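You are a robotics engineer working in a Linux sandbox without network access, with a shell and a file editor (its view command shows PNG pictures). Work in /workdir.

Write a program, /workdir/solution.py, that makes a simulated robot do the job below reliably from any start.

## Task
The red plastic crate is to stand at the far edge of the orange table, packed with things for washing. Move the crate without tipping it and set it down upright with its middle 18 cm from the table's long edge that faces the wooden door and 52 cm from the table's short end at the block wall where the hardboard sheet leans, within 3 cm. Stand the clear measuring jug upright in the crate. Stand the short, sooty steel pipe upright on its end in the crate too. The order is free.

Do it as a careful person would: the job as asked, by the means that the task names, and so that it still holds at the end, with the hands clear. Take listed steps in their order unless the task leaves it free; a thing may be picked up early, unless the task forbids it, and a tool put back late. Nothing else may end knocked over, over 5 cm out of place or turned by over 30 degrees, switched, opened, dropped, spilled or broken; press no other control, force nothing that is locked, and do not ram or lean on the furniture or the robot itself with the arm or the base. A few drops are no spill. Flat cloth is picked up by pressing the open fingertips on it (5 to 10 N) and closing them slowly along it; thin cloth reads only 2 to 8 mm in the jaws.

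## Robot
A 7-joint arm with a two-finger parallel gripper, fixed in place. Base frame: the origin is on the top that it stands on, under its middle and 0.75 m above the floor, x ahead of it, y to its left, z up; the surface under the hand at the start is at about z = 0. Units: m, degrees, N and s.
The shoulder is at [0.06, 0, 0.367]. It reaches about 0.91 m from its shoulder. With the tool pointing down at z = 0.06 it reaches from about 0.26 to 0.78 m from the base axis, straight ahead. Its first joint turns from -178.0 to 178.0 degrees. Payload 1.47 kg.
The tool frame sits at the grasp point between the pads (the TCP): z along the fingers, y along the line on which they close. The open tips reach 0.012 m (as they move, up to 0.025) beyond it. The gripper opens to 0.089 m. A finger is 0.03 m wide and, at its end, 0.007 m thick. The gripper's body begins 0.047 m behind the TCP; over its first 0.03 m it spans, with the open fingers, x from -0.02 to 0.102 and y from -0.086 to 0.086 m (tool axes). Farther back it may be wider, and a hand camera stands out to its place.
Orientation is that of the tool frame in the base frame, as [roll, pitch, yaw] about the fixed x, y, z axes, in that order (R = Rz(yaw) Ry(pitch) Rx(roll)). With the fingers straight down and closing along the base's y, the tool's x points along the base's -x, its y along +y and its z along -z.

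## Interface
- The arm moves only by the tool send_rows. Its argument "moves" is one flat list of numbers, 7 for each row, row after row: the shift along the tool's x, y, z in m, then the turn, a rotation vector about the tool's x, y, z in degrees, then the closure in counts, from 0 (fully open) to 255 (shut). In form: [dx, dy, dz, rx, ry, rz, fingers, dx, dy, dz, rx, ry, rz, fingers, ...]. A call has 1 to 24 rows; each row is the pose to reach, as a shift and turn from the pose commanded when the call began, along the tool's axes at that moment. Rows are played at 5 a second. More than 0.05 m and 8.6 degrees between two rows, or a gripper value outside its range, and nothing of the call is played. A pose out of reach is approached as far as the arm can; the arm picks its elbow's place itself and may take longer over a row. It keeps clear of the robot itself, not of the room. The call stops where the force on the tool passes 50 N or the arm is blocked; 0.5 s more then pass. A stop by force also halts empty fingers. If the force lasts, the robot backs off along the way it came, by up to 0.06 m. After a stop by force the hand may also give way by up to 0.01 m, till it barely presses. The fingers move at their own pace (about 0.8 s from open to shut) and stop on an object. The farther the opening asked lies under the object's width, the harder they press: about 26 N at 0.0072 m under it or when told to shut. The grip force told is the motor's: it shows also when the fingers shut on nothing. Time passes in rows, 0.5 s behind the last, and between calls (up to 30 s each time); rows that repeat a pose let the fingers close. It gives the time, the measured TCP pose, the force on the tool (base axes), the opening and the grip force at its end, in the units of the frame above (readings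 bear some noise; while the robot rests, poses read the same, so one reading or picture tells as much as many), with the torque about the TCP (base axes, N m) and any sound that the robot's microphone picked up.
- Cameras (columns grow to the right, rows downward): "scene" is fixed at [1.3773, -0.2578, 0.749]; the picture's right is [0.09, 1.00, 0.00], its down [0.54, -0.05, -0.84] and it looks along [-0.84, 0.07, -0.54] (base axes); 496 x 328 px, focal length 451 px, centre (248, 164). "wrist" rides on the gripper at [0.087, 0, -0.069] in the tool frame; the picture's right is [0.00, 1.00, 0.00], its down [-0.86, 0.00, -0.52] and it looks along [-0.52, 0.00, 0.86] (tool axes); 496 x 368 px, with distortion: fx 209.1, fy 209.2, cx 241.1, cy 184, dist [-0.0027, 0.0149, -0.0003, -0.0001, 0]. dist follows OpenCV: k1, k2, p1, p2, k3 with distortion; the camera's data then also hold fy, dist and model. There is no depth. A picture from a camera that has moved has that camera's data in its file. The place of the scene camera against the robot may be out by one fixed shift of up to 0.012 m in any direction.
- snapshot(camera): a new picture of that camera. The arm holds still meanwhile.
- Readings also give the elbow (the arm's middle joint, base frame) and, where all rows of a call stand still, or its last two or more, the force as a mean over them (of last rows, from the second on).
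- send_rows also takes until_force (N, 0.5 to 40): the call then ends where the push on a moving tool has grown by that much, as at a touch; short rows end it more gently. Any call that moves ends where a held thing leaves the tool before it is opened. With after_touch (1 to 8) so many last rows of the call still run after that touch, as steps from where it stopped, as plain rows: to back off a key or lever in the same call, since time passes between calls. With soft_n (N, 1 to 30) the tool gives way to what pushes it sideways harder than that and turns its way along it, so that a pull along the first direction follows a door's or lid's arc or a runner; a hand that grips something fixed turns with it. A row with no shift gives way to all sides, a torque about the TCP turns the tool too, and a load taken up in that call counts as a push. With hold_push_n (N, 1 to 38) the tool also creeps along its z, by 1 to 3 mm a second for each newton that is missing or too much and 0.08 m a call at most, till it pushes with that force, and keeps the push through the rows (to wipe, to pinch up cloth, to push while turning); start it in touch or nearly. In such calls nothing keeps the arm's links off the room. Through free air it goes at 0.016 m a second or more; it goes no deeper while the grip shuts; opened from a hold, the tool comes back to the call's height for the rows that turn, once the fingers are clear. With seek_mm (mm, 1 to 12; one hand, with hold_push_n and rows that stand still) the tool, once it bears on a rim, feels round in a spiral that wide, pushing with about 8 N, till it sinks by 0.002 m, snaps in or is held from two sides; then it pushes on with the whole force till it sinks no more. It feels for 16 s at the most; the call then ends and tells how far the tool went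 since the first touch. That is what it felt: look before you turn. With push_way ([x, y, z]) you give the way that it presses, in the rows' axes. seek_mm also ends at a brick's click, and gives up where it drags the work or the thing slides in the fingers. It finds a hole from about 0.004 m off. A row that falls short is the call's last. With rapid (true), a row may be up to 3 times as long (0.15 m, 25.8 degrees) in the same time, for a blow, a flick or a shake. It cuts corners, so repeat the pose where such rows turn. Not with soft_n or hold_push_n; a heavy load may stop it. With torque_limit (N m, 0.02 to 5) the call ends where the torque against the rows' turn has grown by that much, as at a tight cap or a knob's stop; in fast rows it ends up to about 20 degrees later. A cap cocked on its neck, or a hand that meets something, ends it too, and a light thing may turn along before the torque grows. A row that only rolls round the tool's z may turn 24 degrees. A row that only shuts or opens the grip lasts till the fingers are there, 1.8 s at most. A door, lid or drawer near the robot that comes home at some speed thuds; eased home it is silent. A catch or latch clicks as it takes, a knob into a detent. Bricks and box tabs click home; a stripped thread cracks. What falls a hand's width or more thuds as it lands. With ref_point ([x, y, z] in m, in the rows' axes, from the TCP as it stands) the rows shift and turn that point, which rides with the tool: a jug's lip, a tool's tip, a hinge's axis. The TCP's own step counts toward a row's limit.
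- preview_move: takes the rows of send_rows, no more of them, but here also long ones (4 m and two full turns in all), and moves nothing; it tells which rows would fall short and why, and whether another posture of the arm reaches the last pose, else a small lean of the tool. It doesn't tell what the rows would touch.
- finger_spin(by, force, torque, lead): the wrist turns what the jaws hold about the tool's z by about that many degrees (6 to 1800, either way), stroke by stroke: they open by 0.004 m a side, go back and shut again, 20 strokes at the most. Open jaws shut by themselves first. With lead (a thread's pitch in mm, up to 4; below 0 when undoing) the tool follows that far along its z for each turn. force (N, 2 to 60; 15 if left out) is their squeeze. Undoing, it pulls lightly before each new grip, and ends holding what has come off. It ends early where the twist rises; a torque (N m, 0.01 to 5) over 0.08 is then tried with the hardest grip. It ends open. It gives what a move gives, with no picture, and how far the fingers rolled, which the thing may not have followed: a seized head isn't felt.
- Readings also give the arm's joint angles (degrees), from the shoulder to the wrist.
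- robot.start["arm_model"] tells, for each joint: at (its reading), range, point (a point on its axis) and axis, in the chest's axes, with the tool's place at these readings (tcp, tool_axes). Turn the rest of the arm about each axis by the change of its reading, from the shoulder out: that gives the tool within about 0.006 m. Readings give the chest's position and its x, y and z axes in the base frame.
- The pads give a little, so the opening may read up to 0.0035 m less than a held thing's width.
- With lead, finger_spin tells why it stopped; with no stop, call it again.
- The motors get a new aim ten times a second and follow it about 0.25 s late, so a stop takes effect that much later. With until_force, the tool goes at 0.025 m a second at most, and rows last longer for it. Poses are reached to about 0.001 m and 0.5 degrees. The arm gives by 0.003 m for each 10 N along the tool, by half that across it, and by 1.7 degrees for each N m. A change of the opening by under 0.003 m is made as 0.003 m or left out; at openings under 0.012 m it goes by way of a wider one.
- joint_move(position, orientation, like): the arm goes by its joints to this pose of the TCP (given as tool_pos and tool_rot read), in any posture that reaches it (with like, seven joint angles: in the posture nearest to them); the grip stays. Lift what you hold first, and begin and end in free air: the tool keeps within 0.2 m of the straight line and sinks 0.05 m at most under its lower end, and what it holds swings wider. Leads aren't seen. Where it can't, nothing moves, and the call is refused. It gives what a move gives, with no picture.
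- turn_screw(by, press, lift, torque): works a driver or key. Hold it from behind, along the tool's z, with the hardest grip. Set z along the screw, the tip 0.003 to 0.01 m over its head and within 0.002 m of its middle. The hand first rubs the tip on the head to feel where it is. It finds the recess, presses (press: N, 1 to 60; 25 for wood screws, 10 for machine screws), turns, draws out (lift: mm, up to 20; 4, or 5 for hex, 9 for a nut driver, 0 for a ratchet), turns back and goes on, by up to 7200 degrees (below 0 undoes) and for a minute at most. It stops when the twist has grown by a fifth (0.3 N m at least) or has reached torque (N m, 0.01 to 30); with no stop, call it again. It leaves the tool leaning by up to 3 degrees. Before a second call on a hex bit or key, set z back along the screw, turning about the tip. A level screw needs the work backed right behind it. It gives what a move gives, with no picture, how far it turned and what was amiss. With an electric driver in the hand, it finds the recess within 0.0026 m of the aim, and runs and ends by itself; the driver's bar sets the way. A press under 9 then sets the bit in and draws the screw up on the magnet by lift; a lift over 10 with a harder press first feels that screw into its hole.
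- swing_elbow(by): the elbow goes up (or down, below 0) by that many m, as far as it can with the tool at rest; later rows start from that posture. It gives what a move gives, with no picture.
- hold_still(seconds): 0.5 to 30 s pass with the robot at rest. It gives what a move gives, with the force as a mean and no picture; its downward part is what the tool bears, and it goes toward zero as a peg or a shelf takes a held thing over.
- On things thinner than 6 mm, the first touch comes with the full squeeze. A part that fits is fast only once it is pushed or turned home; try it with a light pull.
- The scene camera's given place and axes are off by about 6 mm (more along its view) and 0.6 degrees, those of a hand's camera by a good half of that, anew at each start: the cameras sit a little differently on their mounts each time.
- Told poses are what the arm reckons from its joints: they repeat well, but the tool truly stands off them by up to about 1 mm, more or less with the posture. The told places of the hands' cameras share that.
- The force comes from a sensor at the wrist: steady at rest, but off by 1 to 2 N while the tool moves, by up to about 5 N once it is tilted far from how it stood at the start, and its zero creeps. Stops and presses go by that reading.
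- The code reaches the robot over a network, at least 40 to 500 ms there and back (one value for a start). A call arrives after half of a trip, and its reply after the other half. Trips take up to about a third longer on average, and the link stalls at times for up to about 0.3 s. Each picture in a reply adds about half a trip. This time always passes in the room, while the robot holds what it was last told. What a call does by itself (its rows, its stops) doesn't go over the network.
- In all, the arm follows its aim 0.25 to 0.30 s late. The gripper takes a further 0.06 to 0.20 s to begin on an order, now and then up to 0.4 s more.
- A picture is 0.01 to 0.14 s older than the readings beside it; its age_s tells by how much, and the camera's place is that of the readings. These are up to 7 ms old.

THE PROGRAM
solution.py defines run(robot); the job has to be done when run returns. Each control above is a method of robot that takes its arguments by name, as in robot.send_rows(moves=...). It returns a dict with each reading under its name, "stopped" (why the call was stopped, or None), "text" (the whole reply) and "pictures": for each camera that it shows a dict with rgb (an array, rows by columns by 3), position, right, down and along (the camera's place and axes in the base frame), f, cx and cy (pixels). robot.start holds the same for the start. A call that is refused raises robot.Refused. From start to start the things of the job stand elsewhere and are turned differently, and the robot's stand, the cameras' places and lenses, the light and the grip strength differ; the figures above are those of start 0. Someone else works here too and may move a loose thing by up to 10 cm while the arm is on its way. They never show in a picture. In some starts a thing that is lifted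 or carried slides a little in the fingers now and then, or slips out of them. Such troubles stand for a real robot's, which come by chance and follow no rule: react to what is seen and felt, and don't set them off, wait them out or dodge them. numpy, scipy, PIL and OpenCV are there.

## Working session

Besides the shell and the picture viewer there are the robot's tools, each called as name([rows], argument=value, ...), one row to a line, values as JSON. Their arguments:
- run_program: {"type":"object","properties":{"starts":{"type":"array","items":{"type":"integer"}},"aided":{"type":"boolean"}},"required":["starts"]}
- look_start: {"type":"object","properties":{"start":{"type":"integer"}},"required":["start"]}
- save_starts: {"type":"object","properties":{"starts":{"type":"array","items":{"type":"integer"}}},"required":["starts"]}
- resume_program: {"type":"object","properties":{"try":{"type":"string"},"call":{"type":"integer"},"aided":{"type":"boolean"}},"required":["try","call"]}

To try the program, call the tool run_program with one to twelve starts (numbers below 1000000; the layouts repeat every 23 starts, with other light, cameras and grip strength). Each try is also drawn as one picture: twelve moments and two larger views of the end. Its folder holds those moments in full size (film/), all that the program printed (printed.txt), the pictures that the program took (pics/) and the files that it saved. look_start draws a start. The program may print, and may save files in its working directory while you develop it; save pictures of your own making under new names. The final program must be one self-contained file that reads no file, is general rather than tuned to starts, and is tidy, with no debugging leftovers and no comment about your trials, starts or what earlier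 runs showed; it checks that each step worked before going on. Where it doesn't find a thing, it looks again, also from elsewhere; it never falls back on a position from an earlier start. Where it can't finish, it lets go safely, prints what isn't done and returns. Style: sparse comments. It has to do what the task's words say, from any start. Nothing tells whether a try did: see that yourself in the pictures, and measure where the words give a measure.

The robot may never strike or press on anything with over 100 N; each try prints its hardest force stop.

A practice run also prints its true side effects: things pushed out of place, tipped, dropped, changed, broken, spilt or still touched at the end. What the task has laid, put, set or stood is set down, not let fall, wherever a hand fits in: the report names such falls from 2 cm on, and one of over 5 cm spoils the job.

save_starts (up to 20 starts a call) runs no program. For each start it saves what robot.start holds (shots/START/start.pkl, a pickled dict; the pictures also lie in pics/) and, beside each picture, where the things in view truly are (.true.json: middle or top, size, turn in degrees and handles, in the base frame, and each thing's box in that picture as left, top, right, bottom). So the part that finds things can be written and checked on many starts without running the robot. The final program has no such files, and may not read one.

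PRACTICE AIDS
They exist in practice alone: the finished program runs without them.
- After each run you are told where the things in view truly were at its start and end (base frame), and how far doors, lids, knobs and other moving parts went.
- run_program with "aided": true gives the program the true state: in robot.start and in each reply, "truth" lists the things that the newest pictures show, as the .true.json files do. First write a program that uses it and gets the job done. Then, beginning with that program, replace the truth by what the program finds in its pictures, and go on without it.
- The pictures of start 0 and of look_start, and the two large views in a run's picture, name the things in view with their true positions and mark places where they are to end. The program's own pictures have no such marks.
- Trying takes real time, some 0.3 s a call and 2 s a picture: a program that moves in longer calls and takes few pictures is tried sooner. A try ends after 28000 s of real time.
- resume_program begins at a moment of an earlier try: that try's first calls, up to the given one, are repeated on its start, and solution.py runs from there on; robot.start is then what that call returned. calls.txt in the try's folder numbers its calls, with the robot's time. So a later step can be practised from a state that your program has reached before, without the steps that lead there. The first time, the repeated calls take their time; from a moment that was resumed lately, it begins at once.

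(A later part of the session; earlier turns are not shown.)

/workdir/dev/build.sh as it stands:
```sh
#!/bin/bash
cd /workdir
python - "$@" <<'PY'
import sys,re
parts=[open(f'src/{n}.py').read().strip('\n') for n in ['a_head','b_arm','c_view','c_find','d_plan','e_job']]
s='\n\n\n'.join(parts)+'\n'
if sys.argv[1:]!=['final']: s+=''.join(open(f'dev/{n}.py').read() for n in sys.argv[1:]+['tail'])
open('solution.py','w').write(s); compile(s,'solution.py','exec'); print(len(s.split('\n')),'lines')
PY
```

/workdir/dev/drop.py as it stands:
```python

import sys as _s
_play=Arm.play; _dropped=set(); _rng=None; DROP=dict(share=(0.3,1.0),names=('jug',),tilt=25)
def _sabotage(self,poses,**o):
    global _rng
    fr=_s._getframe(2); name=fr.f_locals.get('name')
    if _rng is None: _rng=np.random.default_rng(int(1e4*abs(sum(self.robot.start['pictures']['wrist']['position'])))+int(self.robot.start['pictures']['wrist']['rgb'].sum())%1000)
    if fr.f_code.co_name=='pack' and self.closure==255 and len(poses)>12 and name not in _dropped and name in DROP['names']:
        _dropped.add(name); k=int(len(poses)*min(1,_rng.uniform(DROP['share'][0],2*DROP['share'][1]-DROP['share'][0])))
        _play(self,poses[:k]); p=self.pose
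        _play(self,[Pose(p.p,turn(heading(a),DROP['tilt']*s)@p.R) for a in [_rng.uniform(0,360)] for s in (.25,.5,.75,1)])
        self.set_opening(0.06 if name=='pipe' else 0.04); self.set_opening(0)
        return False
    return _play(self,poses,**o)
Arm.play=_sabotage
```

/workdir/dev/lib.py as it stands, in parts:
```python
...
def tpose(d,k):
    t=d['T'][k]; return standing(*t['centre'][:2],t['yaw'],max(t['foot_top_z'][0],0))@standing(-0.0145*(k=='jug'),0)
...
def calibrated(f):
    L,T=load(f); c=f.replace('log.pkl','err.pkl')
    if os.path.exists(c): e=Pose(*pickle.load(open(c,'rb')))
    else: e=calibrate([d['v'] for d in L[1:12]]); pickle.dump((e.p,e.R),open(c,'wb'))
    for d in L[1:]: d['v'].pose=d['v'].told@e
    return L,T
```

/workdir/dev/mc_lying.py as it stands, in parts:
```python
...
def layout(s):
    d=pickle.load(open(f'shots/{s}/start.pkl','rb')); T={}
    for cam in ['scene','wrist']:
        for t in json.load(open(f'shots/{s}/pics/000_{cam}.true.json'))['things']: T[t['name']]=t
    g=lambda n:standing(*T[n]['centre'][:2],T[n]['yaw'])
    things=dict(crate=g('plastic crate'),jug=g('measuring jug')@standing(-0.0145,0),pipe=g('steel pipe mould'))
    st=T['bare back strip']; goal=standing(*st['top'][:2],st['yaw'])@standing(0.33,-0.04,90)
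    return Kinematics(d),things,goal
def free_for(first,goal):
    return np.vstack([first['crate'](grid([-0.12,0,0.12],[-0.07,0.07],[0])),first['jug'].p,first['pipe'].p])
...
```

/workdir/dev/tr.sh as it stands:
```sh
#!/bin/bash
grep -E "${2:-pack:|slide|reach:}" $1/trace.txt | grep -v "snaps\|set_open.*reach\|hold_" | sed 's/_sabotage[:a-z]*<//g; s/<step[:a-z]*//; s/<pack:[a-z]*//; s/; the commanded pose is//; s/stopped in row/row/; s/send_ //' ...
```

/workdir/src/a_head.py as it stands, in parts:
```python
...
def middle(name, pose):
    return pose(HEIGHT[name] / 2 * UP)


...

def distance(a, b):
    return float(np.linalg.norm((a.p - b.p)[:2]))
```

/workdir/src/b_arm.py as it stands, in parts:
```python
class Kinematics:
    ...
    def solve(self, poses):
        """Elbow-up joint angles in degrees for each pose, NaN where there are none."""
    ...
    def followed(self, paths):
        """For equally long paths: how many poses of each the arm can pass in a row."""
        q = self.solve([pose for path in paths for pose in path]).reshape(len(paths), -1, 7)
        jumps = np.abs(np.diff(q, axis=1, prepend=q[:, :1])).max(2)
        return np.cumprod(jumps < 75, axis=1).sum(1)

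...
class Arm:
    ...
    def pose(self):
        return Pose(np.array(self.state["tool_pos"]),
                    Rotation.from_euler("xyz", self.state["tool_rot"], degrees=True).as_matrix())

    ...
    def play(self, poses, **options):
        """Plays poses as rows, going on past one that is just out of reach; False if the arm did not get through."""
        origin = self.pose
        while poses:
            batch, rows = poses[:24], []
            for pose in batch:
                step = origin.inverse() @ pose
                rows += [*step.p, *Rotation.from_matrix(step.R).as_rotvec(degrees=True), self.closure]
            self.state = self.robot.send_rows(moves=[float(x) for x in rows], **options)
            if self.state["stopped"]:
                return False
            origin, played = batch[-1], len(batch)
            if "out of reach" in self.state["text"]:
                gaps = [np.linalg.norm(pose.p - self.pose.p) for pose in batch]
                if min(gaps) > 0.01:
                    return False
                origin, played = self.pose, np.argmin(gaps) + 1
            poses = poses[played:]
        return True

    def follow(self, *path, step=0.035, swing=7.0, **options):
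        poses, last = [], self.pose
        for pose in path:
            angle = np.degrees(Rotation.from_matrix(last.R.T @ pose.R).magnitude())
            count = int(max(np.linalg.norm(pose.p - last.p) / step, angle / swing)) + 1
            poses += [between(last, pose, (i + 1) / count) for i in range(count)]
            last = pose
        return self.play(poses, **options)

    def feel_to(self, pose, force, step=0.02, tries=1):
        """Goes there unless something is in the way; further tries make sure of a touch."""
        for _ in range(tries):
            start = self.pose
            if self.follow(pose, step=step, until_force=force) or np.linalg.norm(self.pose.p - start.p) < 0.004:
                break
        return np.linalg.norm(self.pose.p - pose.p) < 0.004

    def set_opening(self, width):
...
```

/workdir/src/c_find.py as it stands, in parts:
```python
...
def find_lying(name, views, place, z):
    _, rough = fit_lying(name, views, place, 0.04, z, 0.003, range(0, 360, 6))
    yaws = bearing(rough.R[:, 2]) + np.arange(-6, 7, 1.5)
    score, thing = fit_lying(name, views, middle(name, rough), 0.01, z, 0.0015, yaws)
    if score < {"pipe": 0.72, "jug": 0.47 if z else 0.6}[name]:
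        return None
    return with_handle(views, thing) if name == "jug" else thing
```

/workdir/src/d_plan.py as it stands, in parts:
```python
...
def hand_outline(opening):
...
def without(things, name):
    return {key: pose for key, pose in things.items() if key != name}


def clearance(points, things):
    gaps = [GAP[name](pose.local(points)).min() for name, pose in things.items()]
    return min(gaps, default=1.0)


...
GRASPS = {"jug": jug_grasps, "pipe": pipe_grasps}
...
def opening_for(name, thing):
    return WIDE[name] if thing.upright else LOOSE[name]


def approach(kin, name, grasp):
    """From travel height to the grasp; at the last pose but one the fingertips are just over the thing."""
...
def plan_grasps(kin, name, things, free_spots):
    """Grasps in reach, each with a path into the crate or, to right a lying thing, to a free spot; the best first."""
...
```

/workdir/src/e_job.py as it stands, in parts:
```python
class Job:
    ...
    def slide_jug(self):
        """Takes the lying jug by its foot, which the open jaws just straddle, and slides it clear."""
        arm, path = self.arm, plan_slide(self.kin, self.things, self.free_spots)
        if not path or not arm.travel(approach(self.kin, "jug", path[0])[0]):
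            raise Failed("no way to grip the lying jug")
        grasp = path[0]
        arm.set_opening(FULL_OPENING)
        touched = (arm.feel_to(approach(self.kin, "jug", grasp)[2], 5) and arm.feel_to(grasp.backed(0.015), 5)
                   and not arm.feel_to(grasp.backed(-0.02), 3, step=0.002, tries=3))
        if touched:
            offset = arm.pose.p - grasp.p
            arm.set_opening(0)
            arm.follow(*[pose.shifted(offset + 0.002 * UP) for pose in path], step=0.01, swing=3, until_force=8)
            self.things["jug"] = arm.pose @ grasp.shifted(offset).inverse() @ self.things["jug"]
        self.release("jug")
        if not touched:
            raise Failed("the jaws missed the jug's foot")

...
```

```bash
cd /workdir; dev/tr.sh runs/026_start245 "slide|pack:jug|set_down:jug|reach:jug|\|jug" 230 | sed -n 2,60p
```

```text
65 joint travel<slide_jug t285 [0.6898, -0.3746, 0.2895] F[-0.3, -0.2, -0.1] o0.0888
66 set_opening<slide_jug t287 [0.6898, -0.3748, 0.2896] F[-0.2, -0.3, -0.1] o0.0888
67 feel_to<slide_jug t293 [0.7224, -0.394, 0.1589] F[-0.1, -0.1, 0.2] o0.0888
68 feel_to<slide_jug t297 [0.7564, -0.4061, 0.0938] F[-0.3, -0.3, 0.2] o0.0888
69 feel_to<slide_jug t299 [0.7601, -0.4073, 0.0864] F[-0.2, 0.0, 0.0] o0.0888 STOP row 6: the force on the tool changed by as much as was aske
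70 feel_to<slide_jug t300 [0.7611, -0.4078, 0.0861] F[0.2, -0.4, 0.4] o0.0888 STOP row 3: the force on the tool changed by as much as was aske |jug ([0.799, -0.459, 0.048], -139.0, 86, -0.049)
71 set_opening<slide_jug t302 [0.7605, -0.4074, 0.0862] F[-0.8, -0.3, 0.5] o0.0888 |jug ([0.798, -0.459, 0.048], -139.0, 86, -0.049)
72 slide_jug t309 [0.6746, -0.3583, 0.0877] F[-0.1, -0.4, -0.2] o0.0888 |jug ([0.654, -0.419, 0.049], 166.0, 87, -0.047)
73 slide_jug t310 [0.6724, -0.3581, 0.0878] F[-0.3, -0.7, -0.4] o0.0888 |jug ([0.647, -0.417, 0.049], 161.0, 87, -0.047)
74 set_opening<release:jug<slide_jug t312 [0.6724, -0.358, 0.0878] F[-0.2, -0.5, 0.5] o0.0888 |jug ([0.646, -0.417, 0.048], 161.0, 86, -0.049)
75 release:jug<slide_jug t314 [0.6667, -0.3257, 0.146] F[-0.2, -0.7, 0.2] o0.0888 |crate ([0.764, -0.048, 0.085], 90.0, 0, 0.0)
76 rise<release:jug<slide_jug t315 [0.6666, -0.3262, 0.2904] F[-0.2, -0.5, 0.7] o0.0888
91 joint travel<slide_jug t350 [0.6405, -0.3835, 0.2901] F[-0.2, -0.2, -0.6] o0.0888
92 set_opening<slide_jug t352 [0.6405, -0.3835, 0.29] F[-0.1, -0.1, -0.6] o0.0888
93 feel_to<slide_jug t357 [0.6404, -0.3828, 0.1649] F[0.1, -0.1, -0.4] o0.0888
94 feel_to<slide_jug t361 [0.6648, -0.3707, 0.0957] F[0.2, -0.3, 1.0] o0.0888 |jug ([0.647, -0.417, 0.049], 161.0, 86, -0.048)
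95 feel_to<slide_jug t363 [0.6665, -0.3711, 0.0943] F[0.7, -0.2, 1.0] o0.0888 STOP row 4: the force on the tool changed by as much as was aske |jug ([0.648, -0.417, 0.049], 161.0, 86, -0.047)
96 set_opening<slide_jug t365 [0.6667, -0.3712, 0.0991] F[1.1, -0.2, 6.4] o0.0832 |jug ([0.649, -0.417, 0.05], 160.0, 86, -0.044)
97 slide_jug t367 [0.6722, -0.3681, 0.1022] F[-0.2, -0.2, 4.2] o0.0797 STOP row 6: the force on the tool changed by as much as was aske |jug ([0.649, -0.412, 0.05], 153.0, 86, -0.039)
98 set_opening<release:jug<slide_jug t370 [0.6726, -0.3682, 0.1025] F[-0.1, -0.1, -0.6] o0.0888 |jug ([0.654, -0.415, 0.051], 153.0, 86, -0.029)
99 release:jug<slide_jug t371 [0.6497, -0.3764, 0.1617] F[0.1, -0.1, -0.7] o0.0888
100 rise<release:jug<slide_jug t373 [0.6506, -0.3758, 0.2903] F[0.2, -0.1, -0.5] o0.0888
115 joint travel t404 [0.5929, -0.5163, 0.2899] F[0.0, 0.0, -0.9] o0.0888
117 feel_to<reach:jug t413 [0.5932, -0.5159, 0.1541] F[0.0, 0.1, -0.8] o0.0336
118 feel_to<reach:jug t415 [0.622, -0.5072, 0.1362] F[0.1, 0.0, -0.6] o0.0336
119 feel_to<reach:jug t418 [0.6664, -0.4935, 0.1064] F[-0.1, -0.1, -0.7] o0.0336
121 set_opening t422 [0.6663, -0.4938, 0.1072] F[0.9, 0.0, 1.0] o0.0069 |jug ([0.654, -0.417, 0.052], 155.0, 86, -0.032)
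122 pack:jug<_run_code t424 [0.6664, -0.4931, 0.1356] F[0.1, 0.0, -2.5] o0.0069 |jug ([0.651, -0.419, 0.077], 157.0, 83, -0.009)
124 pack:jug<_run_code t432 [0.8137, -0.0888, 0.3493] F[-0.1, -0.2, -1.6] o0.006 |jug ([0.768, -0.137, 0.276], -162.0, 2, 0.2)
125 pack:jug<_run_code t434 [0.8204, -0.0683, 0.3481] F[0.0, -0.3, -1.5] o0.006 |jug ([0.775, -0.124, 0.279], -160.0, 2, 0.203)
126 feel_to<set_down:jug t437 [0.8189, -0.0684, 0.2718] F[0.1, -0.5, 0.1] o0.0 STOP row 5: the held thing left the tool heard: thud |jug ([0.787, -0.129, 0.085], -150.0, 0, 0.012)
127 feel_to<set_down:jug t442 [0.8188, -0.0671, 0.184] F[-0.4, -0.2, 3.0] o0.0 |jug ([0.786, -0.128, 0.085], -151.0, 0, 0.012)
128 feel_to<set_down:jug t443 [0.8189, -0.0665, 0.1842] F[0.1, -0.6, 1.6] o0.0 STOP row 4: the force on the tool changed by as much as was aske |jug ([0.787, -0.127, 0.085], -151.0, 0, 0.012)
129 set_opening<release:jug t446 [0.818, -0.0671, 0.1836] F[-0.2, -0.4, 2.4] o0.0328 |jug ([0.791, -0.12, 0.091], -151.0, 7, 0.007)
130 release:jug t448 [0.7759, -0.0387, 0.2258] F[0.2, -0.3, 0.2] o0.0328 |jug ([0.786, -0.129, 0.085], -148.0, 0, 0.012)
131 rise<release:jug t449 [0.775, -0.038, 0.2893] F[0.0, -0.1, -0.1] o0.0328
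```

View /workdir/runs/026_start245/film.png

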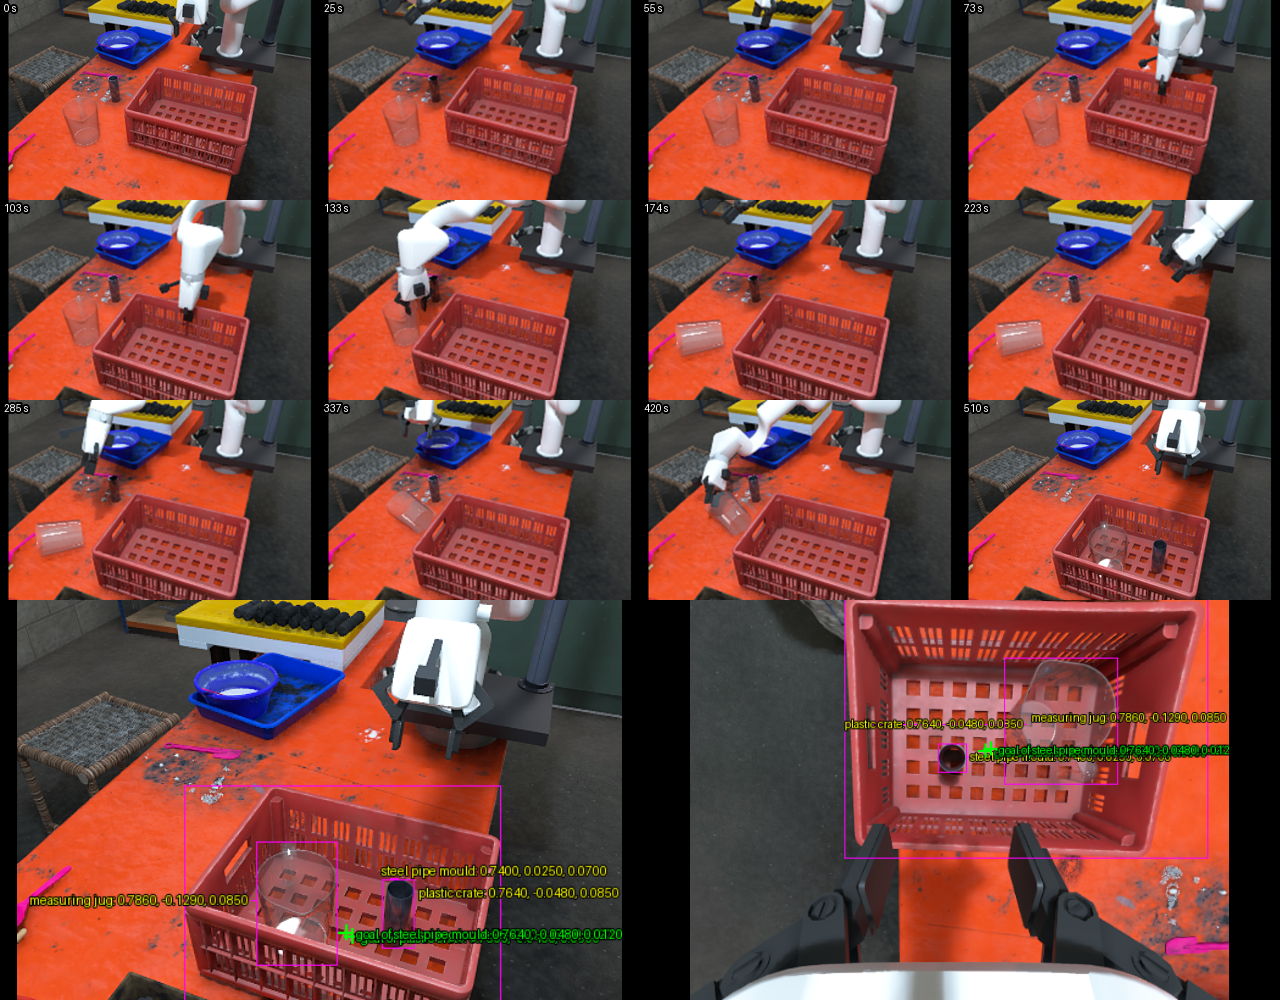

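```bash
cd /workdir; python - <<'E'
def sub(f,*pairs):
    s=open(f'src/{f}.py').read()
    for a,b in pairs:
        assert a in s,(f,a); s=s.replace(a,b)
    open(f'src/{f}.py','w').write(s)
sub('b_arm',('''            if self.follow(pose, step=step, until_force=force) or np.linalg.norm(self.pose.p - start.p) < 0.004:
                break
''','''            self.follow(pose, step=step, until_force=force)
            if "force" not in (self.state["stopped"] or "") or np.linalg.norm(self.pose.p - start.p) < 0.004:
                break
'''))
E
sed -i "s/names=('jug',)/names=('pipe',)/" dev/drop.py; dev/build.sh drop
```

```text
1260 lines
```

run_program(starts=[253,255,256,258,260,261], aided=true)

```text
start 253: the program ran to its end; ended at 641 s after 299 calls; force stops 0; side effects: mould was dropped, not set down; picture: runs/027_start253/film.png
truly, at the start (base frame, m): plastic crate middle [0.465, -0.022, 0.085], turned 90.0 degrees; bare back strip top [0.43, 0.0, 0.0], turned 0.0 degrees; measuring jug middle [0.627, -0.469, 0.073], turned -147.0 degrees; crate top [0.465, -0.022, 0.012], turned 90.0 degrees; steel pipe mould middle [0.178, -0.253, 0.058], turned -159.0 degrees; charcoal lump middle [0.317, -0.427, 0.004], turned 0.0 degrees; starch lump middle [0.469, -0.466, 0.004], turned 150.0 degrees; pink spatula middle [0.346, -0.575, 0.003], turned 98.0 degrees; pink rice paddle middle [0.175, -0.585, 0.066], turned 170.0 degrees; purple mixing bowl middle [0.135, -0.578, 0.055], turned 0.0 degrees; deep blue tray middle [0.06, -0.518, 0.03], turned -12.0 degrees; charcoal lump middle [0.408, -0.589, 0.003], turned 0.0 degrees; starch lump middle [0.386, -0.621, 0.003], turned 0.0 degrees
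truly, at the end (base frame, m): plastic crate middle [0.76, -0.044, 0.085], turned 90.0 degrees; bare back strip top [0.43, 0.0, 0.0], turned 0.0 degrees; measuring jug middle [0.775, -0.121, 0.085], turned -152.0 degrees; crate top [0.76, -0.044, 0.012], turned 90.0 degrees; steel pipe mould middle [0.582, -0.074, 0.021], turned -167.0 degrees
Setback: the jug is not where it was
Setback: the pipe did not get into the crate
Setback: no way to grip the pipe
Setback: no way to grip the pipe
Setback: no way to grip the pipe
Setback: no way to grip the pipe
Setback: no way to grip the pipe
Setback: no way to grip the pipe
Setback: no way to grip the pipe
Setback: no way to grip the pipe
Setback: no way to grip the pipe
Setback: no way to grip the pipe
Not done: the pipe does not stand in the crate

start 255: the program ran to its end; ended at 451 s after 232 calls; force stops 0; side effects: mould was dropped, not set down; picture: runs/027_start255/film.png
truly, at the start (base frame, m): plastic crate middle [0.477, -0.049, 0.085], turned 90.0 degrees; bare back strip top [0.33, 0.0, 0.0], turned 0.0 degrees; measuring jug middle [0.711, -0.471, 0.073], turned 178.0 degrees; crate top [0.477, -0.049, 0.012], turned 90.0 degrees; steel pipe mould middle [0.067, -0.244, 0.058], turned -156.0 degrees
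truly, at the end (base frame, m): plastic crate middle [0.654, -0.046, 0.085], turned 90.0 degrees; bare back strip top [0.33, 0.0, 0.0], turned 0.0 degrees; measuring jug middle [0.667, -0.122, 0.085], turned -161.0 degrees; crate top [0.654, -0.046, 0.012], turned 90.0 degrees; steel pipe mould middle [0.276, -0.599, 0.022], turned -157.0 degrees; pink serving spoon middle [0.79, -0.6, 0.007], turned 0.0 degrees; wooden spoon middle [0.99, -0.555, 0.008], turned 3.0 degrees
Setback: the crate slipped
Setback: the pipe did not get into the crate
Setback: no way to grip the pipe
Setback: no way to grip the pipe
Setback: no way to grip the pipe
Setback: no way to grip the pipe
Setback: no way to grip the pipe
Setback: no way to grip the pipe
Setback: no way to grip the pipe
Setback: no way to grip the pipe
Setback: no way to grip the pipe
Setback: no way to grip the pipe
Not done: the pipe does not stand in the crate

start 256: the program ran to its end; ended at 533 s after 266 calls; force stops 0; side effects: none; picture: runs/027_start256/film.png
truly, at the start (base frame, m): plastic crate middle [0.32, -0.379, 0.085], turned 45.0 degrees; bare back strip top [0.304, -0.304, 0.0], turned -45.0 degrees; measuring jug middle [0.209, -0.752, 0.073], turned -53.0 degrees; crate top [0.32, -0.379, 0.012], turned 45.0 degrees; steel pipe mould middle [-0.005, -0.276, 0.058], turned -120.0 degrees; starch lump middle [0.002, -0.661, 0.004], turned 105.0 degrees
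truly, at the end (base frame, m): plastic crate middle [0.502, -0.567, 0.085], turned 45.0 degrees; bare back strip top [0.304, -0.304, 0.0], turned -45.0 degrees; measuring jug middle [0.613, -0.51, 0.085], turned 0.0 degrees; crate top [0.502, -0.567, 0.012], turned 45.0 degrees; steel pipe mould middle [0.416, -0.571, 0.07], turned -76.0 degrees
Setback: the jug did not get into the crate
Setback: row 1 steps farther than a row can; nothing moved

start 258: the program ran to its end; ended at 650 s after 432 calls; force stops 0; side effects: mould was dropped, not set down; picture: runs/027_start258/film.png
truly, at the start (base frame, m): plastic crate middle [0.529, -0.04, 0.085], turned 90.0 degrees; bare back strip top [0.33, 0.0, 0.0], turned 0.0 degrees; measuring jug middle [0.75, -0.34, 0.073], turned -160.0 degrees; crate top [0.529, -0.04, 0.012], turned 90.0 degrees; steel pipe mould middle [0.239, -0.279, 0.058], turned -78.0 degrees
truly, at the end (base frame, m): plastic crate middle [0.66, -0.045, 0.085], turned 90.0 degrees; bare back strip top [0.33, 0.0, 0.0], turned 0.0 degrees; measuring jug middle [0.675, 0.016, 0.085], turned -131.0 degrees; crate top [0.66, -0.045, 0.012], turned 90.0 degrees; steel pipe mould middle [0.591, -0.143, 0.033], turned 121.0 degrees; pink serving spoon middle [0.79, -0.6, 0.007], turned 0.0 degrees
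Setback: the crate slipped
Setback: the crate slipped
Setback: the pipe did not get into the crate
Setback: the pipe is not to be seen
Setback: no way to grip the pipe
Setback: no way to grip the pipe
Setback: no way to grip the pipe
Setback: no way to grip the pipe
Setback: no way to grip the pipe
Setback: the pipe is not to be seen
Setback: no way to grip the pipe
Setback: no way to grip the pipe
Not done: the pipe does not stand in the crate

start 260: the program ran to its end; ended at 607 s after 291 calls; force stops 0; side effects: mould was dropped, not set down; picture: runs/027_start260/film.png
truly, at the start (base frame, m): plastic crate middle [0.586, 0.212, 0.085], turned 0.0 degrees; bare back strip top [0.6, 0.17, 0.0], turned -90.0 degrees; measuring jug middle [0.273, -0.239, 0.073], turned 79.0 degrees; crate top [0.586, 0.212, 0.012], turned 0.0 degrees; steel pipe mould middle [0.188, 0.14, 0.058], turned 88.0 degrees
truly, at the end (base frame, m): plastic crate middle [0.554, -0.158, 0.085], turned 0.0 degrees; bare back strip top [0.6, 0.17, 0.0], turned -90.0 degrees; measuring jug middle [0.633, -0.146, 0.085], turned 61.0 degrees; crate top [0.554, -0.158, 0.012], turned 0.0 degrees; steel pipe mould middle [0.358, 0.052, 0.021], turned 91.0 degrees; starch lump middle [0.134, 0.131, 0.004], turned 60.0 degrees; pink spatula middle [0.025, 0.254, 0.003], turned 8.0 degrees
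Setback: the crate is not where it was
Setback: the pipe did not get into the crate
Setback: no way to grip the pipe
Setback: no way to grip the pipe
Setback: no way to grip the pipe
Setback: no way to grip the pipe
Setback: no way to grip the pipe
Setback: no way to grip the pipe
Setback: no way to grip the pipe
Setback: no way to grip the pipe
Setback: no way to grip the pipe
Setback: no way to grip the pipe
Not done: the pipe does not stand in the crate

start 261: the program ran to its end; ended at 486 s after 236 calls; force stops 0; side effects: none; picture: runs/027_start261/film.png
truly, at the start (base frame, m): plastic crate middle [0.648, -0.095, 0.085], turned -45.0 degrees; bare back strip top [0.545, -0.304, 0.0], turned -135.0 degrees; measuring jug middle [0.107, -0.205, 0.073], turned -156.0 degrees; crate top [0.648, -0.095, 0.012], turned -45.0 degrees; steel pipe mould middle [0.359, -0.029, 0.058], turned 42.0 degrees; charcoal lump middle [0.323, 0.078, 0.004], turned -135.0 degrees; purple mixing bowl middle [0.345, 0.314, 0.055], turned -135.0 degrees; pink rice paddle middle [0.311, 0.29, 0.066], turned 35.0 degrees; deep blue tray middle [0.439, 0.324, 0.03], turned -147.0 degrees; pink spatula middle [0.197, 0.162, 0.003], turned -37.0 degrees
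truly, at the end (base frame, m): plastic crate middle [0.283, -0.503, 0.085], turned -45.0 degrees; bare back strip top [0.545, -0.304, 0.0], turned -135.0 degrees; measuring jug middle [0.243, -0.448, 0.085], turned -112.0 degrees; crate top [0.283, -0.503, 0.012], turned -45.0 degrees; steel pipe mould middle [0.345, -0.6, 0.07], turned -113.0 degrees
Setback: the crate slipped
Setback: the pipe did not get into the crate
```

```bash
cd /workdir; grep -n -B8 -A8 REFUSED runs/027_start256/trace.txt | grep -v snaps | cut -c1-250 | head -40; cat > /tmp/s.py <<'E'
exec(open('dev/lib.py').read())
exec(open('dev/mc_lying.py').read().split("if __name__")[0])
for s in (260,255,253):
    L,T=calibrated(f'runs/027_start{s}/log.pkl')
    idx=[i for i,d in enumerate(L) if 'find_fallen' in d['tag']][:3]
    V=[L[i]['v'] for i in idx]; d=L[idx[-1]]; t=d['T']['pipe']
    thing=find_lying('pipe',V,np.array(t['centre']),0); print(s,t['centre'],t['yaw'],t['tilt'],thing and (middle('pipe',thing),thing.R[:,2]))
    if thing is None: continue
    kin,first,goal=layout(s%23); name='pipe'; things=dict(crate=tpose(d,'crate'),jug=tpose(d,'jug'),pipe=thing); others=without(things,name); hand=hand_outline(opening_for(name,thing))
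    G=[g for _,g in GRASPS[name](thing)]; n=[len(G)]
    for f in (lambda g:g.R[2,2]<-0.4, lambda g:g(hand)[:,2].min()>0.002, lambda g:clearance(g(hand[16:]),{name:thing})>0.004, lambda g:clearance(g(hand),others)>0.005, lambda g:min(clearance(p(hand),others) for p in approach(kin,name,g))>0.005, lambda g:np.isfinite(kin.solve([g])[0,0]), lambda g:kin.followed([approach(kin,name,g)])[0]==5):
        G=[g for g in G if f(g)]; n.append(len(G))
    print(n,[round(np.degrees(np.arccos(-g.R[2,2]))) for g in G], next(plan_grasps(kin,name,things,free_for(first,goal)),None) is not None)
E
timeout 500 python /tmp/s.py
```

```text
220-220 hold_ force<pack:pipe<step:pipe t457 [-0.0064, -0.276, 0.0843] F[0.0, -0.1, 0.0] o0.0832
221-221 send_ _sabotage:pipe<set_opening<pack:pipe t459 [-0.0067, -0.2764, 0.0842] F[0.1, -0.1, 0.3] o0.0417 |pipe ([-0.006, -0.276, 0.058], -120.0, 0, 0.0)
222-222 send_ _sabotage:pipe<pack:pipe<step:pipe t460 [-0.0063, -0.2753, 0.1135] F[0.0, 0.0, -0.6] o0.0417 |pipe ([-0.006, -0.275, 0.087], -120.0, 1, 0.029)
223-223 hold_ force<bears:pipe<pack:pipe t462 [-0.0064, -0.2755, 0.1134] F[0.1, -0.2, -0.6] o0.0417
224-224 send_ _sabotage:pipe<pack:pipe<step:pipe t468 [0.2947, -0.5581, 0.2937] F[0.1, -0.1, -0.8] o0.0417 |pipe ([0.295, -0.558, 0.268], -84.0, 1, 0.21)
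225-225 send_ _sabotage:pipe<pack:pipe<step:pipe t470 [0.4184, -0.5787, 0.2933] F[0.1, -0.2, -1.5] o0.0417 |pipe ([0.418, -0.578, 0.267], -76.0, 1, 0.209)
226-226 send_ _sabotage:pipe<pack:pipe<step:pipe t470 [0.4181, -0.5782, 0.293] F[0.0, -0.3, -0.8] o0.0417 |pipe ([0.417, -0.576, 0.267], -76.0, 5, 0.208)
227-227 send_ _sabotage:pipe<pack:pipe<step:pipe t471 [0.418, -0.5782, 0.2936] F[0.1, -0.3, -0.6] o0.0417 |pipe ([0.417, -0.576, 0.268], -76.0, 5, 0.208)
228:228 send_rows _sabotage:pipe<pack:pipe<step:pipe REFUSED row 1 steps farther than a row can; nothing moved
229-229 send_ _sabotage<feel_to<let_go t480 [0.418, -0.5771, 0.0972] F[0.2, -0.3, 0.5] o0.0417 STOP stopped in row 11: the force on the tool changed by as much as was ask |pipe ([0.417, -0.575, 0.071], -76.0, 5, 0.012)
230-230 send_ _sabotage<feel_to<let_go t481 [0.418, -0.5771, 0.0971] F[0.3, 0.2, 0.5] o0.0417 STOP stopped in row 1: the force on the tool changed by as much as was aske |pipe ([0.417, -0.575, 0.071], -76.0, 4, 0.012)
231-231 send_ _sabotage:jug<set_opening<release:jug t483 [0.418, -0.5771, 0.0971] F[0.0, -0.3, 0.1] o0.0529 |pipe ([0.416, -0.571, 0.07], -76.0, 0, 0.012)
232-232 send_ _sabotage:jug<release:jug<let_go t485 [0.4206, -0.5817, 0.1636] F[0.1, -0.3, -0.5] o0.0529
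233-233 send_ _sabotage<rise<release:jug t487 [0.4046, -0.556, 0.2889] F[0.1, -0.2, 0.3] o0.0529
234-234 joint travel<look_at<locate:crate t489 [0.4676, -0.5204, 0.485] F[0.0, 0.1, 0.1] o0.0529
236-236 joint travel<look_at<locate:jug t491 [0.5569, -0.4692, 0.3649] F[0.2, 0.5, 0.8] o0.0529
260 [0.358, 0.052, 0.021] 91.0 90 (array([0.358, 0.05 , 0.021]), array([ 0.999, -0.052,  0.   ]))
[96, 48, 48, 48, 15, 15, 8, 2] [0, 0] False
255 [0.276, -0.599, 0.022] -157.0 88 None
253 [0.582, -0.074, 0.021] -167.0 90 (array([ 0.581, -0.073,  0.021]), array([-0.233,  0.972,  0.   ]))
[96, 48, 48, 48, 0, 0, 0, 0] [] False
```

```bash
cd /workdir; python - <<'E'
def sub(f,*pairs):
    s=open(f'src/{f}.py').read()
    for a,b in pairs:
        assert a in s,(f,a); s=s.replace(a,b)
    open(f'src/{f}.py','w').write(s)
sub('b_arm',('''                gaps = [np.linalg.norm(pose.p - self.pose.p) for pose in batch]
                if min(gaps) > 0.01:
''','''                gaps = [steps_apart(self.pose, pose, 0.01, 1.5) for pose in batch]
                if min(gaps) > 1:
'''),
('''            angle = np.degrees(Rotation.from_matrix(last.R.T @ pose.R).magnitude())
            count = int(max(np.linalg.norm(pose.p - last.p) / step, angle / swing)) + 1
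''','''            count = int(steps_apart(last, pose, step, swing)) + 1
'''))
sub('a_head',('''def distance(a, b):''','''def steps_apart(a, b, step, swing):
    angle = np.degrees(Rotation.from_matrix(a.R.T @ b.R).magnitude())
    return max(np.linalg.norm(b.p - a.p) / step, angle / swing)


def distance(a, b):'''))
E
dev/tr.sh runs/027_start256 "slide|pack:jug|set_down:jug|reach:jug|\|jug" 230 | sed -n 2,60p
```

```text
59 joint travel t114 [0.1289, -0.6859, 0.2905] F[-0.1, -0.1, 0.0] o0.044
62 feel_to<reach:jug t121 [0.1311, -0.7306, 0.2141] F[-0.2, -0.3, 0.2] o0.0487
64 feel_to<reach:jug t123 [0.1369, -0.7363, 0.1785] F[0.0, -0.2, 0.0] o0.0487
66 feel_to<reach:jug t126 [0.1423, -0.7453, 0.1261] F[0.0, -0.3, 0.1] o0.0487
68 set_opening t131 [0.1421, -0.7449, 0.1252] F[-0.2, -0.1, -0.1] o0.0059 |jug ([0.207, -0.754, 0.074], -55.0, 1, -0.001)
69 pack:jug t132 [0.1416, -0.7453, 0.1566] F[-0.4, -0.3, -1.8] o0.0059 |jug ([0.207, -0.755, 0.106], -55.0, 2, 0.03)
71 pack:jug t136 [0.141, -0.7304, 0.2836] F[-0.1, -0.1, -0.1] o0.0 STOP row 5: the held thing left the tool  |jug ([0.274, -0.779, 0.049], -102.0, 85, -0.049)
72 set_opening<release:jug t138 [0.141, -0.7304, 0.2835] F[-0.1, -0.2, 0.0] o0.0328 |jug ([0.273, -0.778, 0.048], -101.0, 86, -0.049)
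73 release:jug t140 [0.1334, -0.7193, 0.3492] F[-0.2, 0.2, -0.1] o0.0328
88 joint travel<slide_jug t167 [0.2105, -0.6849, 0.2898] F[-0.2, 0.0, -0.2] o0.0328
89 set_opening<slide_jug t169 [0.2097, -0.6845, 0.2898] F[-0.3, 0.0, -0.1] o0.0885
90 feel_to<slide_jug t175 [0.2164, -0.7192, 0.1675] F[-0.3, 0.0, 0.2] o0.0885
91 feel_to<slide_jug t179 [0.2197, -0.7382, 0.0959] F[-0.2, -0.1, 0.0] o0.0885
92 feel_to<slide_jug t181 [0.2198, -0.7424, 0.0879] F[0.0, -0.7, 0.9] o0.0888 STOP row 7: the force on the tool changed by as much as was aske |jug ([0.273, -0.779, 0.048], -101.0, 86, -0.049)
93 feel_to<slide_jug t182 [0.2193, -0.7415, 0.0873] F[0.2, -0.8, 1.0] o0.0888 STOP row 3: the force on the tool changed by as much as was aske |jug ([0.273, -0.779, 0.048], -102.0, 86, -0.049)
94 set_opening<slide_jug t184 [0.2203, -0.7448, 0.0972] F[-0.8, 3.6, 11.1] o0.0787 |jug ([0.276, -0.787, 0.048], -102.0, 86, -0.049)
95 slide_jug t186 [0.2203, -0.7462, 0.1014] F[-0.9, 1.2, 4.6] o0.0748 STOP row 3: the force on the tool changed by as much as was aske |jug ([0.277, -0.79, 0.049], -102.0, 86, -0.049)
96 set_opening<release:jug t188 [0.2201, -0.746, 0.101] F[-0.2, -0.1, -0.1] o0.0848 |jug ([0.277, -0.79, 0.048], -102.0, 86, -0.049)
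97 release:jug<slide_jug t190 [0.2183, -0.725, 0.161] F[0.0, 0.0, -0.1] o0.0848
113 joint travel<slide_jug t220 [0.2118, -0.6848, 0.2901] F[-0.1, -0.1, -0.2] o0.0848
114 set_opening<slide_jug t222 [0.2117, -0.6848, 0.2901] F[-0.1, -0.1, -0.1] o0.0888
115 feel_to<slide_jug t227 [0.2226, -0.7284, 0.1684] F[0.0, -0.2, 0.2] o0.0888
116 feel_to<slide_jug t231 [0.2228, -0.7489, 0.0948] F[0.0, -0.3, 0.3] o0.0888
117 feel_to<slide_jug t233 [0.2237, -0.7522, 0.0874] F[0.1, -0.6, 0.8] o0.0888 STOP row 7: the force on the tool changed by as much as was aske
118 feel_to<slide_jug t234 [0.2236, -0.7523, 0.0873] F[-0.1, -0.5, 0.7] o0.0888 STOP row 3: the force on the tool changed by as much as was aske |jug ([0.277, -0.791, 0.048], -103.0, 86, -0.049)
119 set_opening<slide_jug t236 [0.2243, -0.7554, 0.0978] F[-0.7, 0.6, 10.3] o0.0781 |jug ([0.28, -0.799, 0.048], -103.0, 86, -0.049)
120 slide_jug t238 [0.2211, -0.7519, 0.1011] F[-0.3, 0.2, 2.9] o0.0748 STOP row 3: the force on the tool changed by as much as was aske |jug ([0.277, -0.797, 0.049], -103.0, 86, -0.049)
121 set_opening<release:jug t241 [0.2213, -0.752, 0.101] F[0.0, -0.2, 0.0] o0.0848 |jug ([0.277, -0.804, 0.048], -105.0, 86, -0.049)
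122 release:jug<slide_jug t242 [0.2193, -0.7313, 0.1614] F[0.0, -0.1, -0.1] o0.0848
138 joint travel<slide_jug t272 [0.2124, -0.6844, 0.29] F[0.0, -0.1, 0.0] o0.0848
139 set_opening<slide_jug t274 [0.2126, -0.6844, 0.29] F[0.0, 0.0, 0.0] o0.0888
140 feel_to<slide_jug t280 [0.2243, -0.7399, 0.1679] F[-0.1, 0.0, 0.4] o0.0888
141 feel_to<slide_jug t283 [0.2253, -0.7607, 0.096] F[0.1, 0.2, 0.6] o0.0888
142 feel_to<slide_jug t285 [0.226, -0.7629, 0.087] F[-0.5, -0.4, 0.5] o0.0888 STOP row 7: the force on the tool changed by as much as was aske
143 feel_to<slide_jug t286 [0.2258, -0.763, 0.0871] F[-0.1, -0.6, 0.6] o0.0888 STOP row 3: the force on the tool changed by as much as was aske |jug ([0.277, -0.805, 0.048], -106.0, 86, -0.049)
144 set_opening<slide_jug t288 [0.2268, -0.766, 0.0975] F[-0.1, 1.1, 10.0] o0.0784 |jug ([0.279, -0.812, 0.048], -106.0, 86, -0.049)
145 slide_jug t290 [0.2276, -0.7691, 0.1006] F[-0.9, 0.9, 3.8] o0.0753 STOP row 2: the force on the tool changed by as much as was aske |jug ([0.281, -0.817, 0.048], -106.0, 86, -0.049)
147 release:jug<slide_jug t293 [0.2266, -0.7474, 0.1612] F[-0.1, -0.2, 0.2] o0.0857
163 joint travel<slide_jug t324 [0.2058, -0.717, 0.2904] F[0.1, 0.1, -0.4] o0.0857
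164 set_opening<slide_jug t325 [0.2048, -0.7171, 0.2898] F[-0.1, 0.1, 0.1] o0.0885
165 feel_to<slide_jug t332 [0.2049, -0.7165, 0.1471] F[-0.2, 0.2, 0.2] o0.0885
166 feel_to<slide_jug t335 [0.2245, -0.7601, 0.0886] F[-0.3, 0.1, 0.2] o0.0885
167 feel_to<slide_jug t337 [0.2275, -0.7665, 0.0813] F[-0.3, -0.3, 1.2] o0.0888 STOP row 8: the force on the tool changed by as much as was aske
168 feel_to<slide_jug t338 [0.2282, -0.7666, 0.0809] F[0.1, 0.0, 1.4] o0.0888 STOP row 3: the force on the tool changed by as much as was aske |jug ([0.282, -0.817, 0.048], -107.0, 86, -0.049)
169 set_opening<slide_jug t340 [0.228, -0.7663, 0.0809] F[0.1, 0.3, 2.8] o0.0888
170 slide_jug t348 [0.089, -0.6862, 0.0829] F[0.0, -0.2, -0.4] o0.0879 |jug ([0.163, -0.682, 0.049], -60.0, 87, -0.048)
171 slide_jug t349 [0.0767, -0.6836, 0.0827] F[0.0, -0.2, -0.4] o0.0879 |jug ([0.148, -0.662, 0.049], -47.0, 86, -0.049)
172 set_opening<release:jug t351 [0.0766, -0.6835, 0.0826] F[0.0, 0.0, 0.2] o0.0888 |jug ([0.148, -0.662, 0.048], -47.0, 86, -0.049)
173 release:jug<slide_jug t353 [0.0344, -0.6792, 0.1344] F[0.0, 0.1, 0.1] o0.0888
189 joint travel t384 [0.1586, -0.5167, 0.2908] F[-0.1, 0.0, 0.1] o0.0888
191 feel_to<reach:jug t394 [0.1586, -0.5165, 0.1204] F[-0.1, 0.1, 0.0] o0.0336
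192 feel_to<reach:jug t396 [0.16, -0.5323, 0.0891] F[0.0, 0.0, 0.0] o0.0336
193 feel_to<reach:jug t399 [0.1628, -0.557, 0.0407] F[-0.2, -0.5, 0.4] o0.0336 |jug ([0.148, -0.666, 0.048], -46.0, 86, -0.049)
195 set_opening t403 [0.1635, -0.5583, 0.0428] F[0.3, -0.8, 3.0] o0.0048 |jug ([0.15, -0.666, 0.05], -45.0, 88, -0.048)
196 pack:jug t404 [0.1629, -0.5558, 0.0685] F[-0.2, 0.2, -1.5] o0.0048 |jug ([0.146, -0.663, 0.067], -45.0, 84, -0.037)
198 pack:jug t412 [0.5239, -0.4865, 0.3621] F[0.0, -0.3, -1.5] o0.0045 |jug ([0.577, -0.532, 0.279], -2.0, 1, 0.206)
199 pack:jug t413 [0.5495, -0.4733, 0.3619] F[-0.3, -0.1, -1.3] o0.0045 |jug ([0.608, -0.511, 0.279], -1.0, 5, 0.197)
200 feel_to<set_down:jug t421 [0.5514, -0.4733, 0.1925] F[0.2, -0.3, -1.5] o0.0045 |jug ([0.61, -0.511, 0.109], 0.0, 5, 0.028)
201 feel_to<set_down:jug t424 [0.5515, -0.4744, 0.1709] F[0.1, -0.1, -1.0] o0.0045 STOP row 14: the force on the tool changed by as much as was ask |jug ([0.611, -0.514, 0.089], 0.0, 5, 0.008)
```

```bash
cd /workdir; sed -i 's/not arm.feel_to(grasp.backed(-0.02), 3, step=0.002, tries=3))/not arm.feel_to(grasp.backed(-0.025), 9, step=0.002, tries=2))/; s/pose.shifted(offset + 0.002 \* UP) for pose in path/pose.shifted(offset + 0.003 * UP) for pose in path/' src/e_job.py; dev/build.sh resume
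```

```text
1265 lines
```

resume_program(try="027_start256", call=73, aided=true)

```text
start 256: the program ran to its end; ended at 676 s after 261 calls; force stops 0; side effects: none; picture: runs/028_start256/film.png
truly, at the start (base frame, m): plastic crate middle [0.32, -0.379, 0.085], turned 45.0 degrees; bare back strip top [0.304, -0.304, 0.0], turned -45.0 degrees; measuring jug middle [0.209, -0.752, 0.073], turned -53.0 degrees; crate top [0.32, -0.379, 0.012], turned 45.0 degrees; steel pipe mould middle [-0.005, -0.276, 0.058], turned -120.0 degrees; starch lump middle [0.002, -0.661, 0.004], turned 105.0 degrees
truly, at the end (base frame, m): plastic crate middle [0.512, -0.593, 0.085], turned 41.0 degrees; bare back strip top [0.304, -0.304, 0.0], turned -45.0 degrees; measuring jug middle [0.59, -0.522, 0.085], turned 20.0 degrees; crate top [0.512, -0.593, 0.012], turned 41.0 degrees; steel pipe mould middle [0.41, -0.579, 0.07], turned -55.0 degrees
```

resume_program(try="017_start221", call=88, aided=true)

```text
start 221: the program ran to its end; ended at 560 s after 203 calls; force stops 0; side effects: none; picture: runs/029_start221/film.png
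truly, at the start (base frame, m): plastic crate middle [0.604, -0.048, 0.085], turned 90.0 degrees; bare back strip top [0.43, 0.0, 0.0], turned 0.0 degrees; measuring jug middle [0.672, -0.39, 0.073], turned -11.0 degrees; crate top [0.604, -0.048, 0.012], turned 90.0 degrees; steel pipe mould middle [0.334, -0.336, 0.058], turned -26.0 degrees
truly, at the end (base frame, m): plastic crate middle [0.784, -0.06, 0.085], turned 89.0 degrees; bare back strip top [0.43, 0.0, 0.0], turned 0.0 degrees; measuring jug middle [0.834, 0.071, 0.085], turned 5.0 degrees; crate top [0.784, -0.06, 0.012], turned 89.0 degrees; steel pipe mould middle [0.732, -0.128, 0.07], turned 38.0 degrees
```

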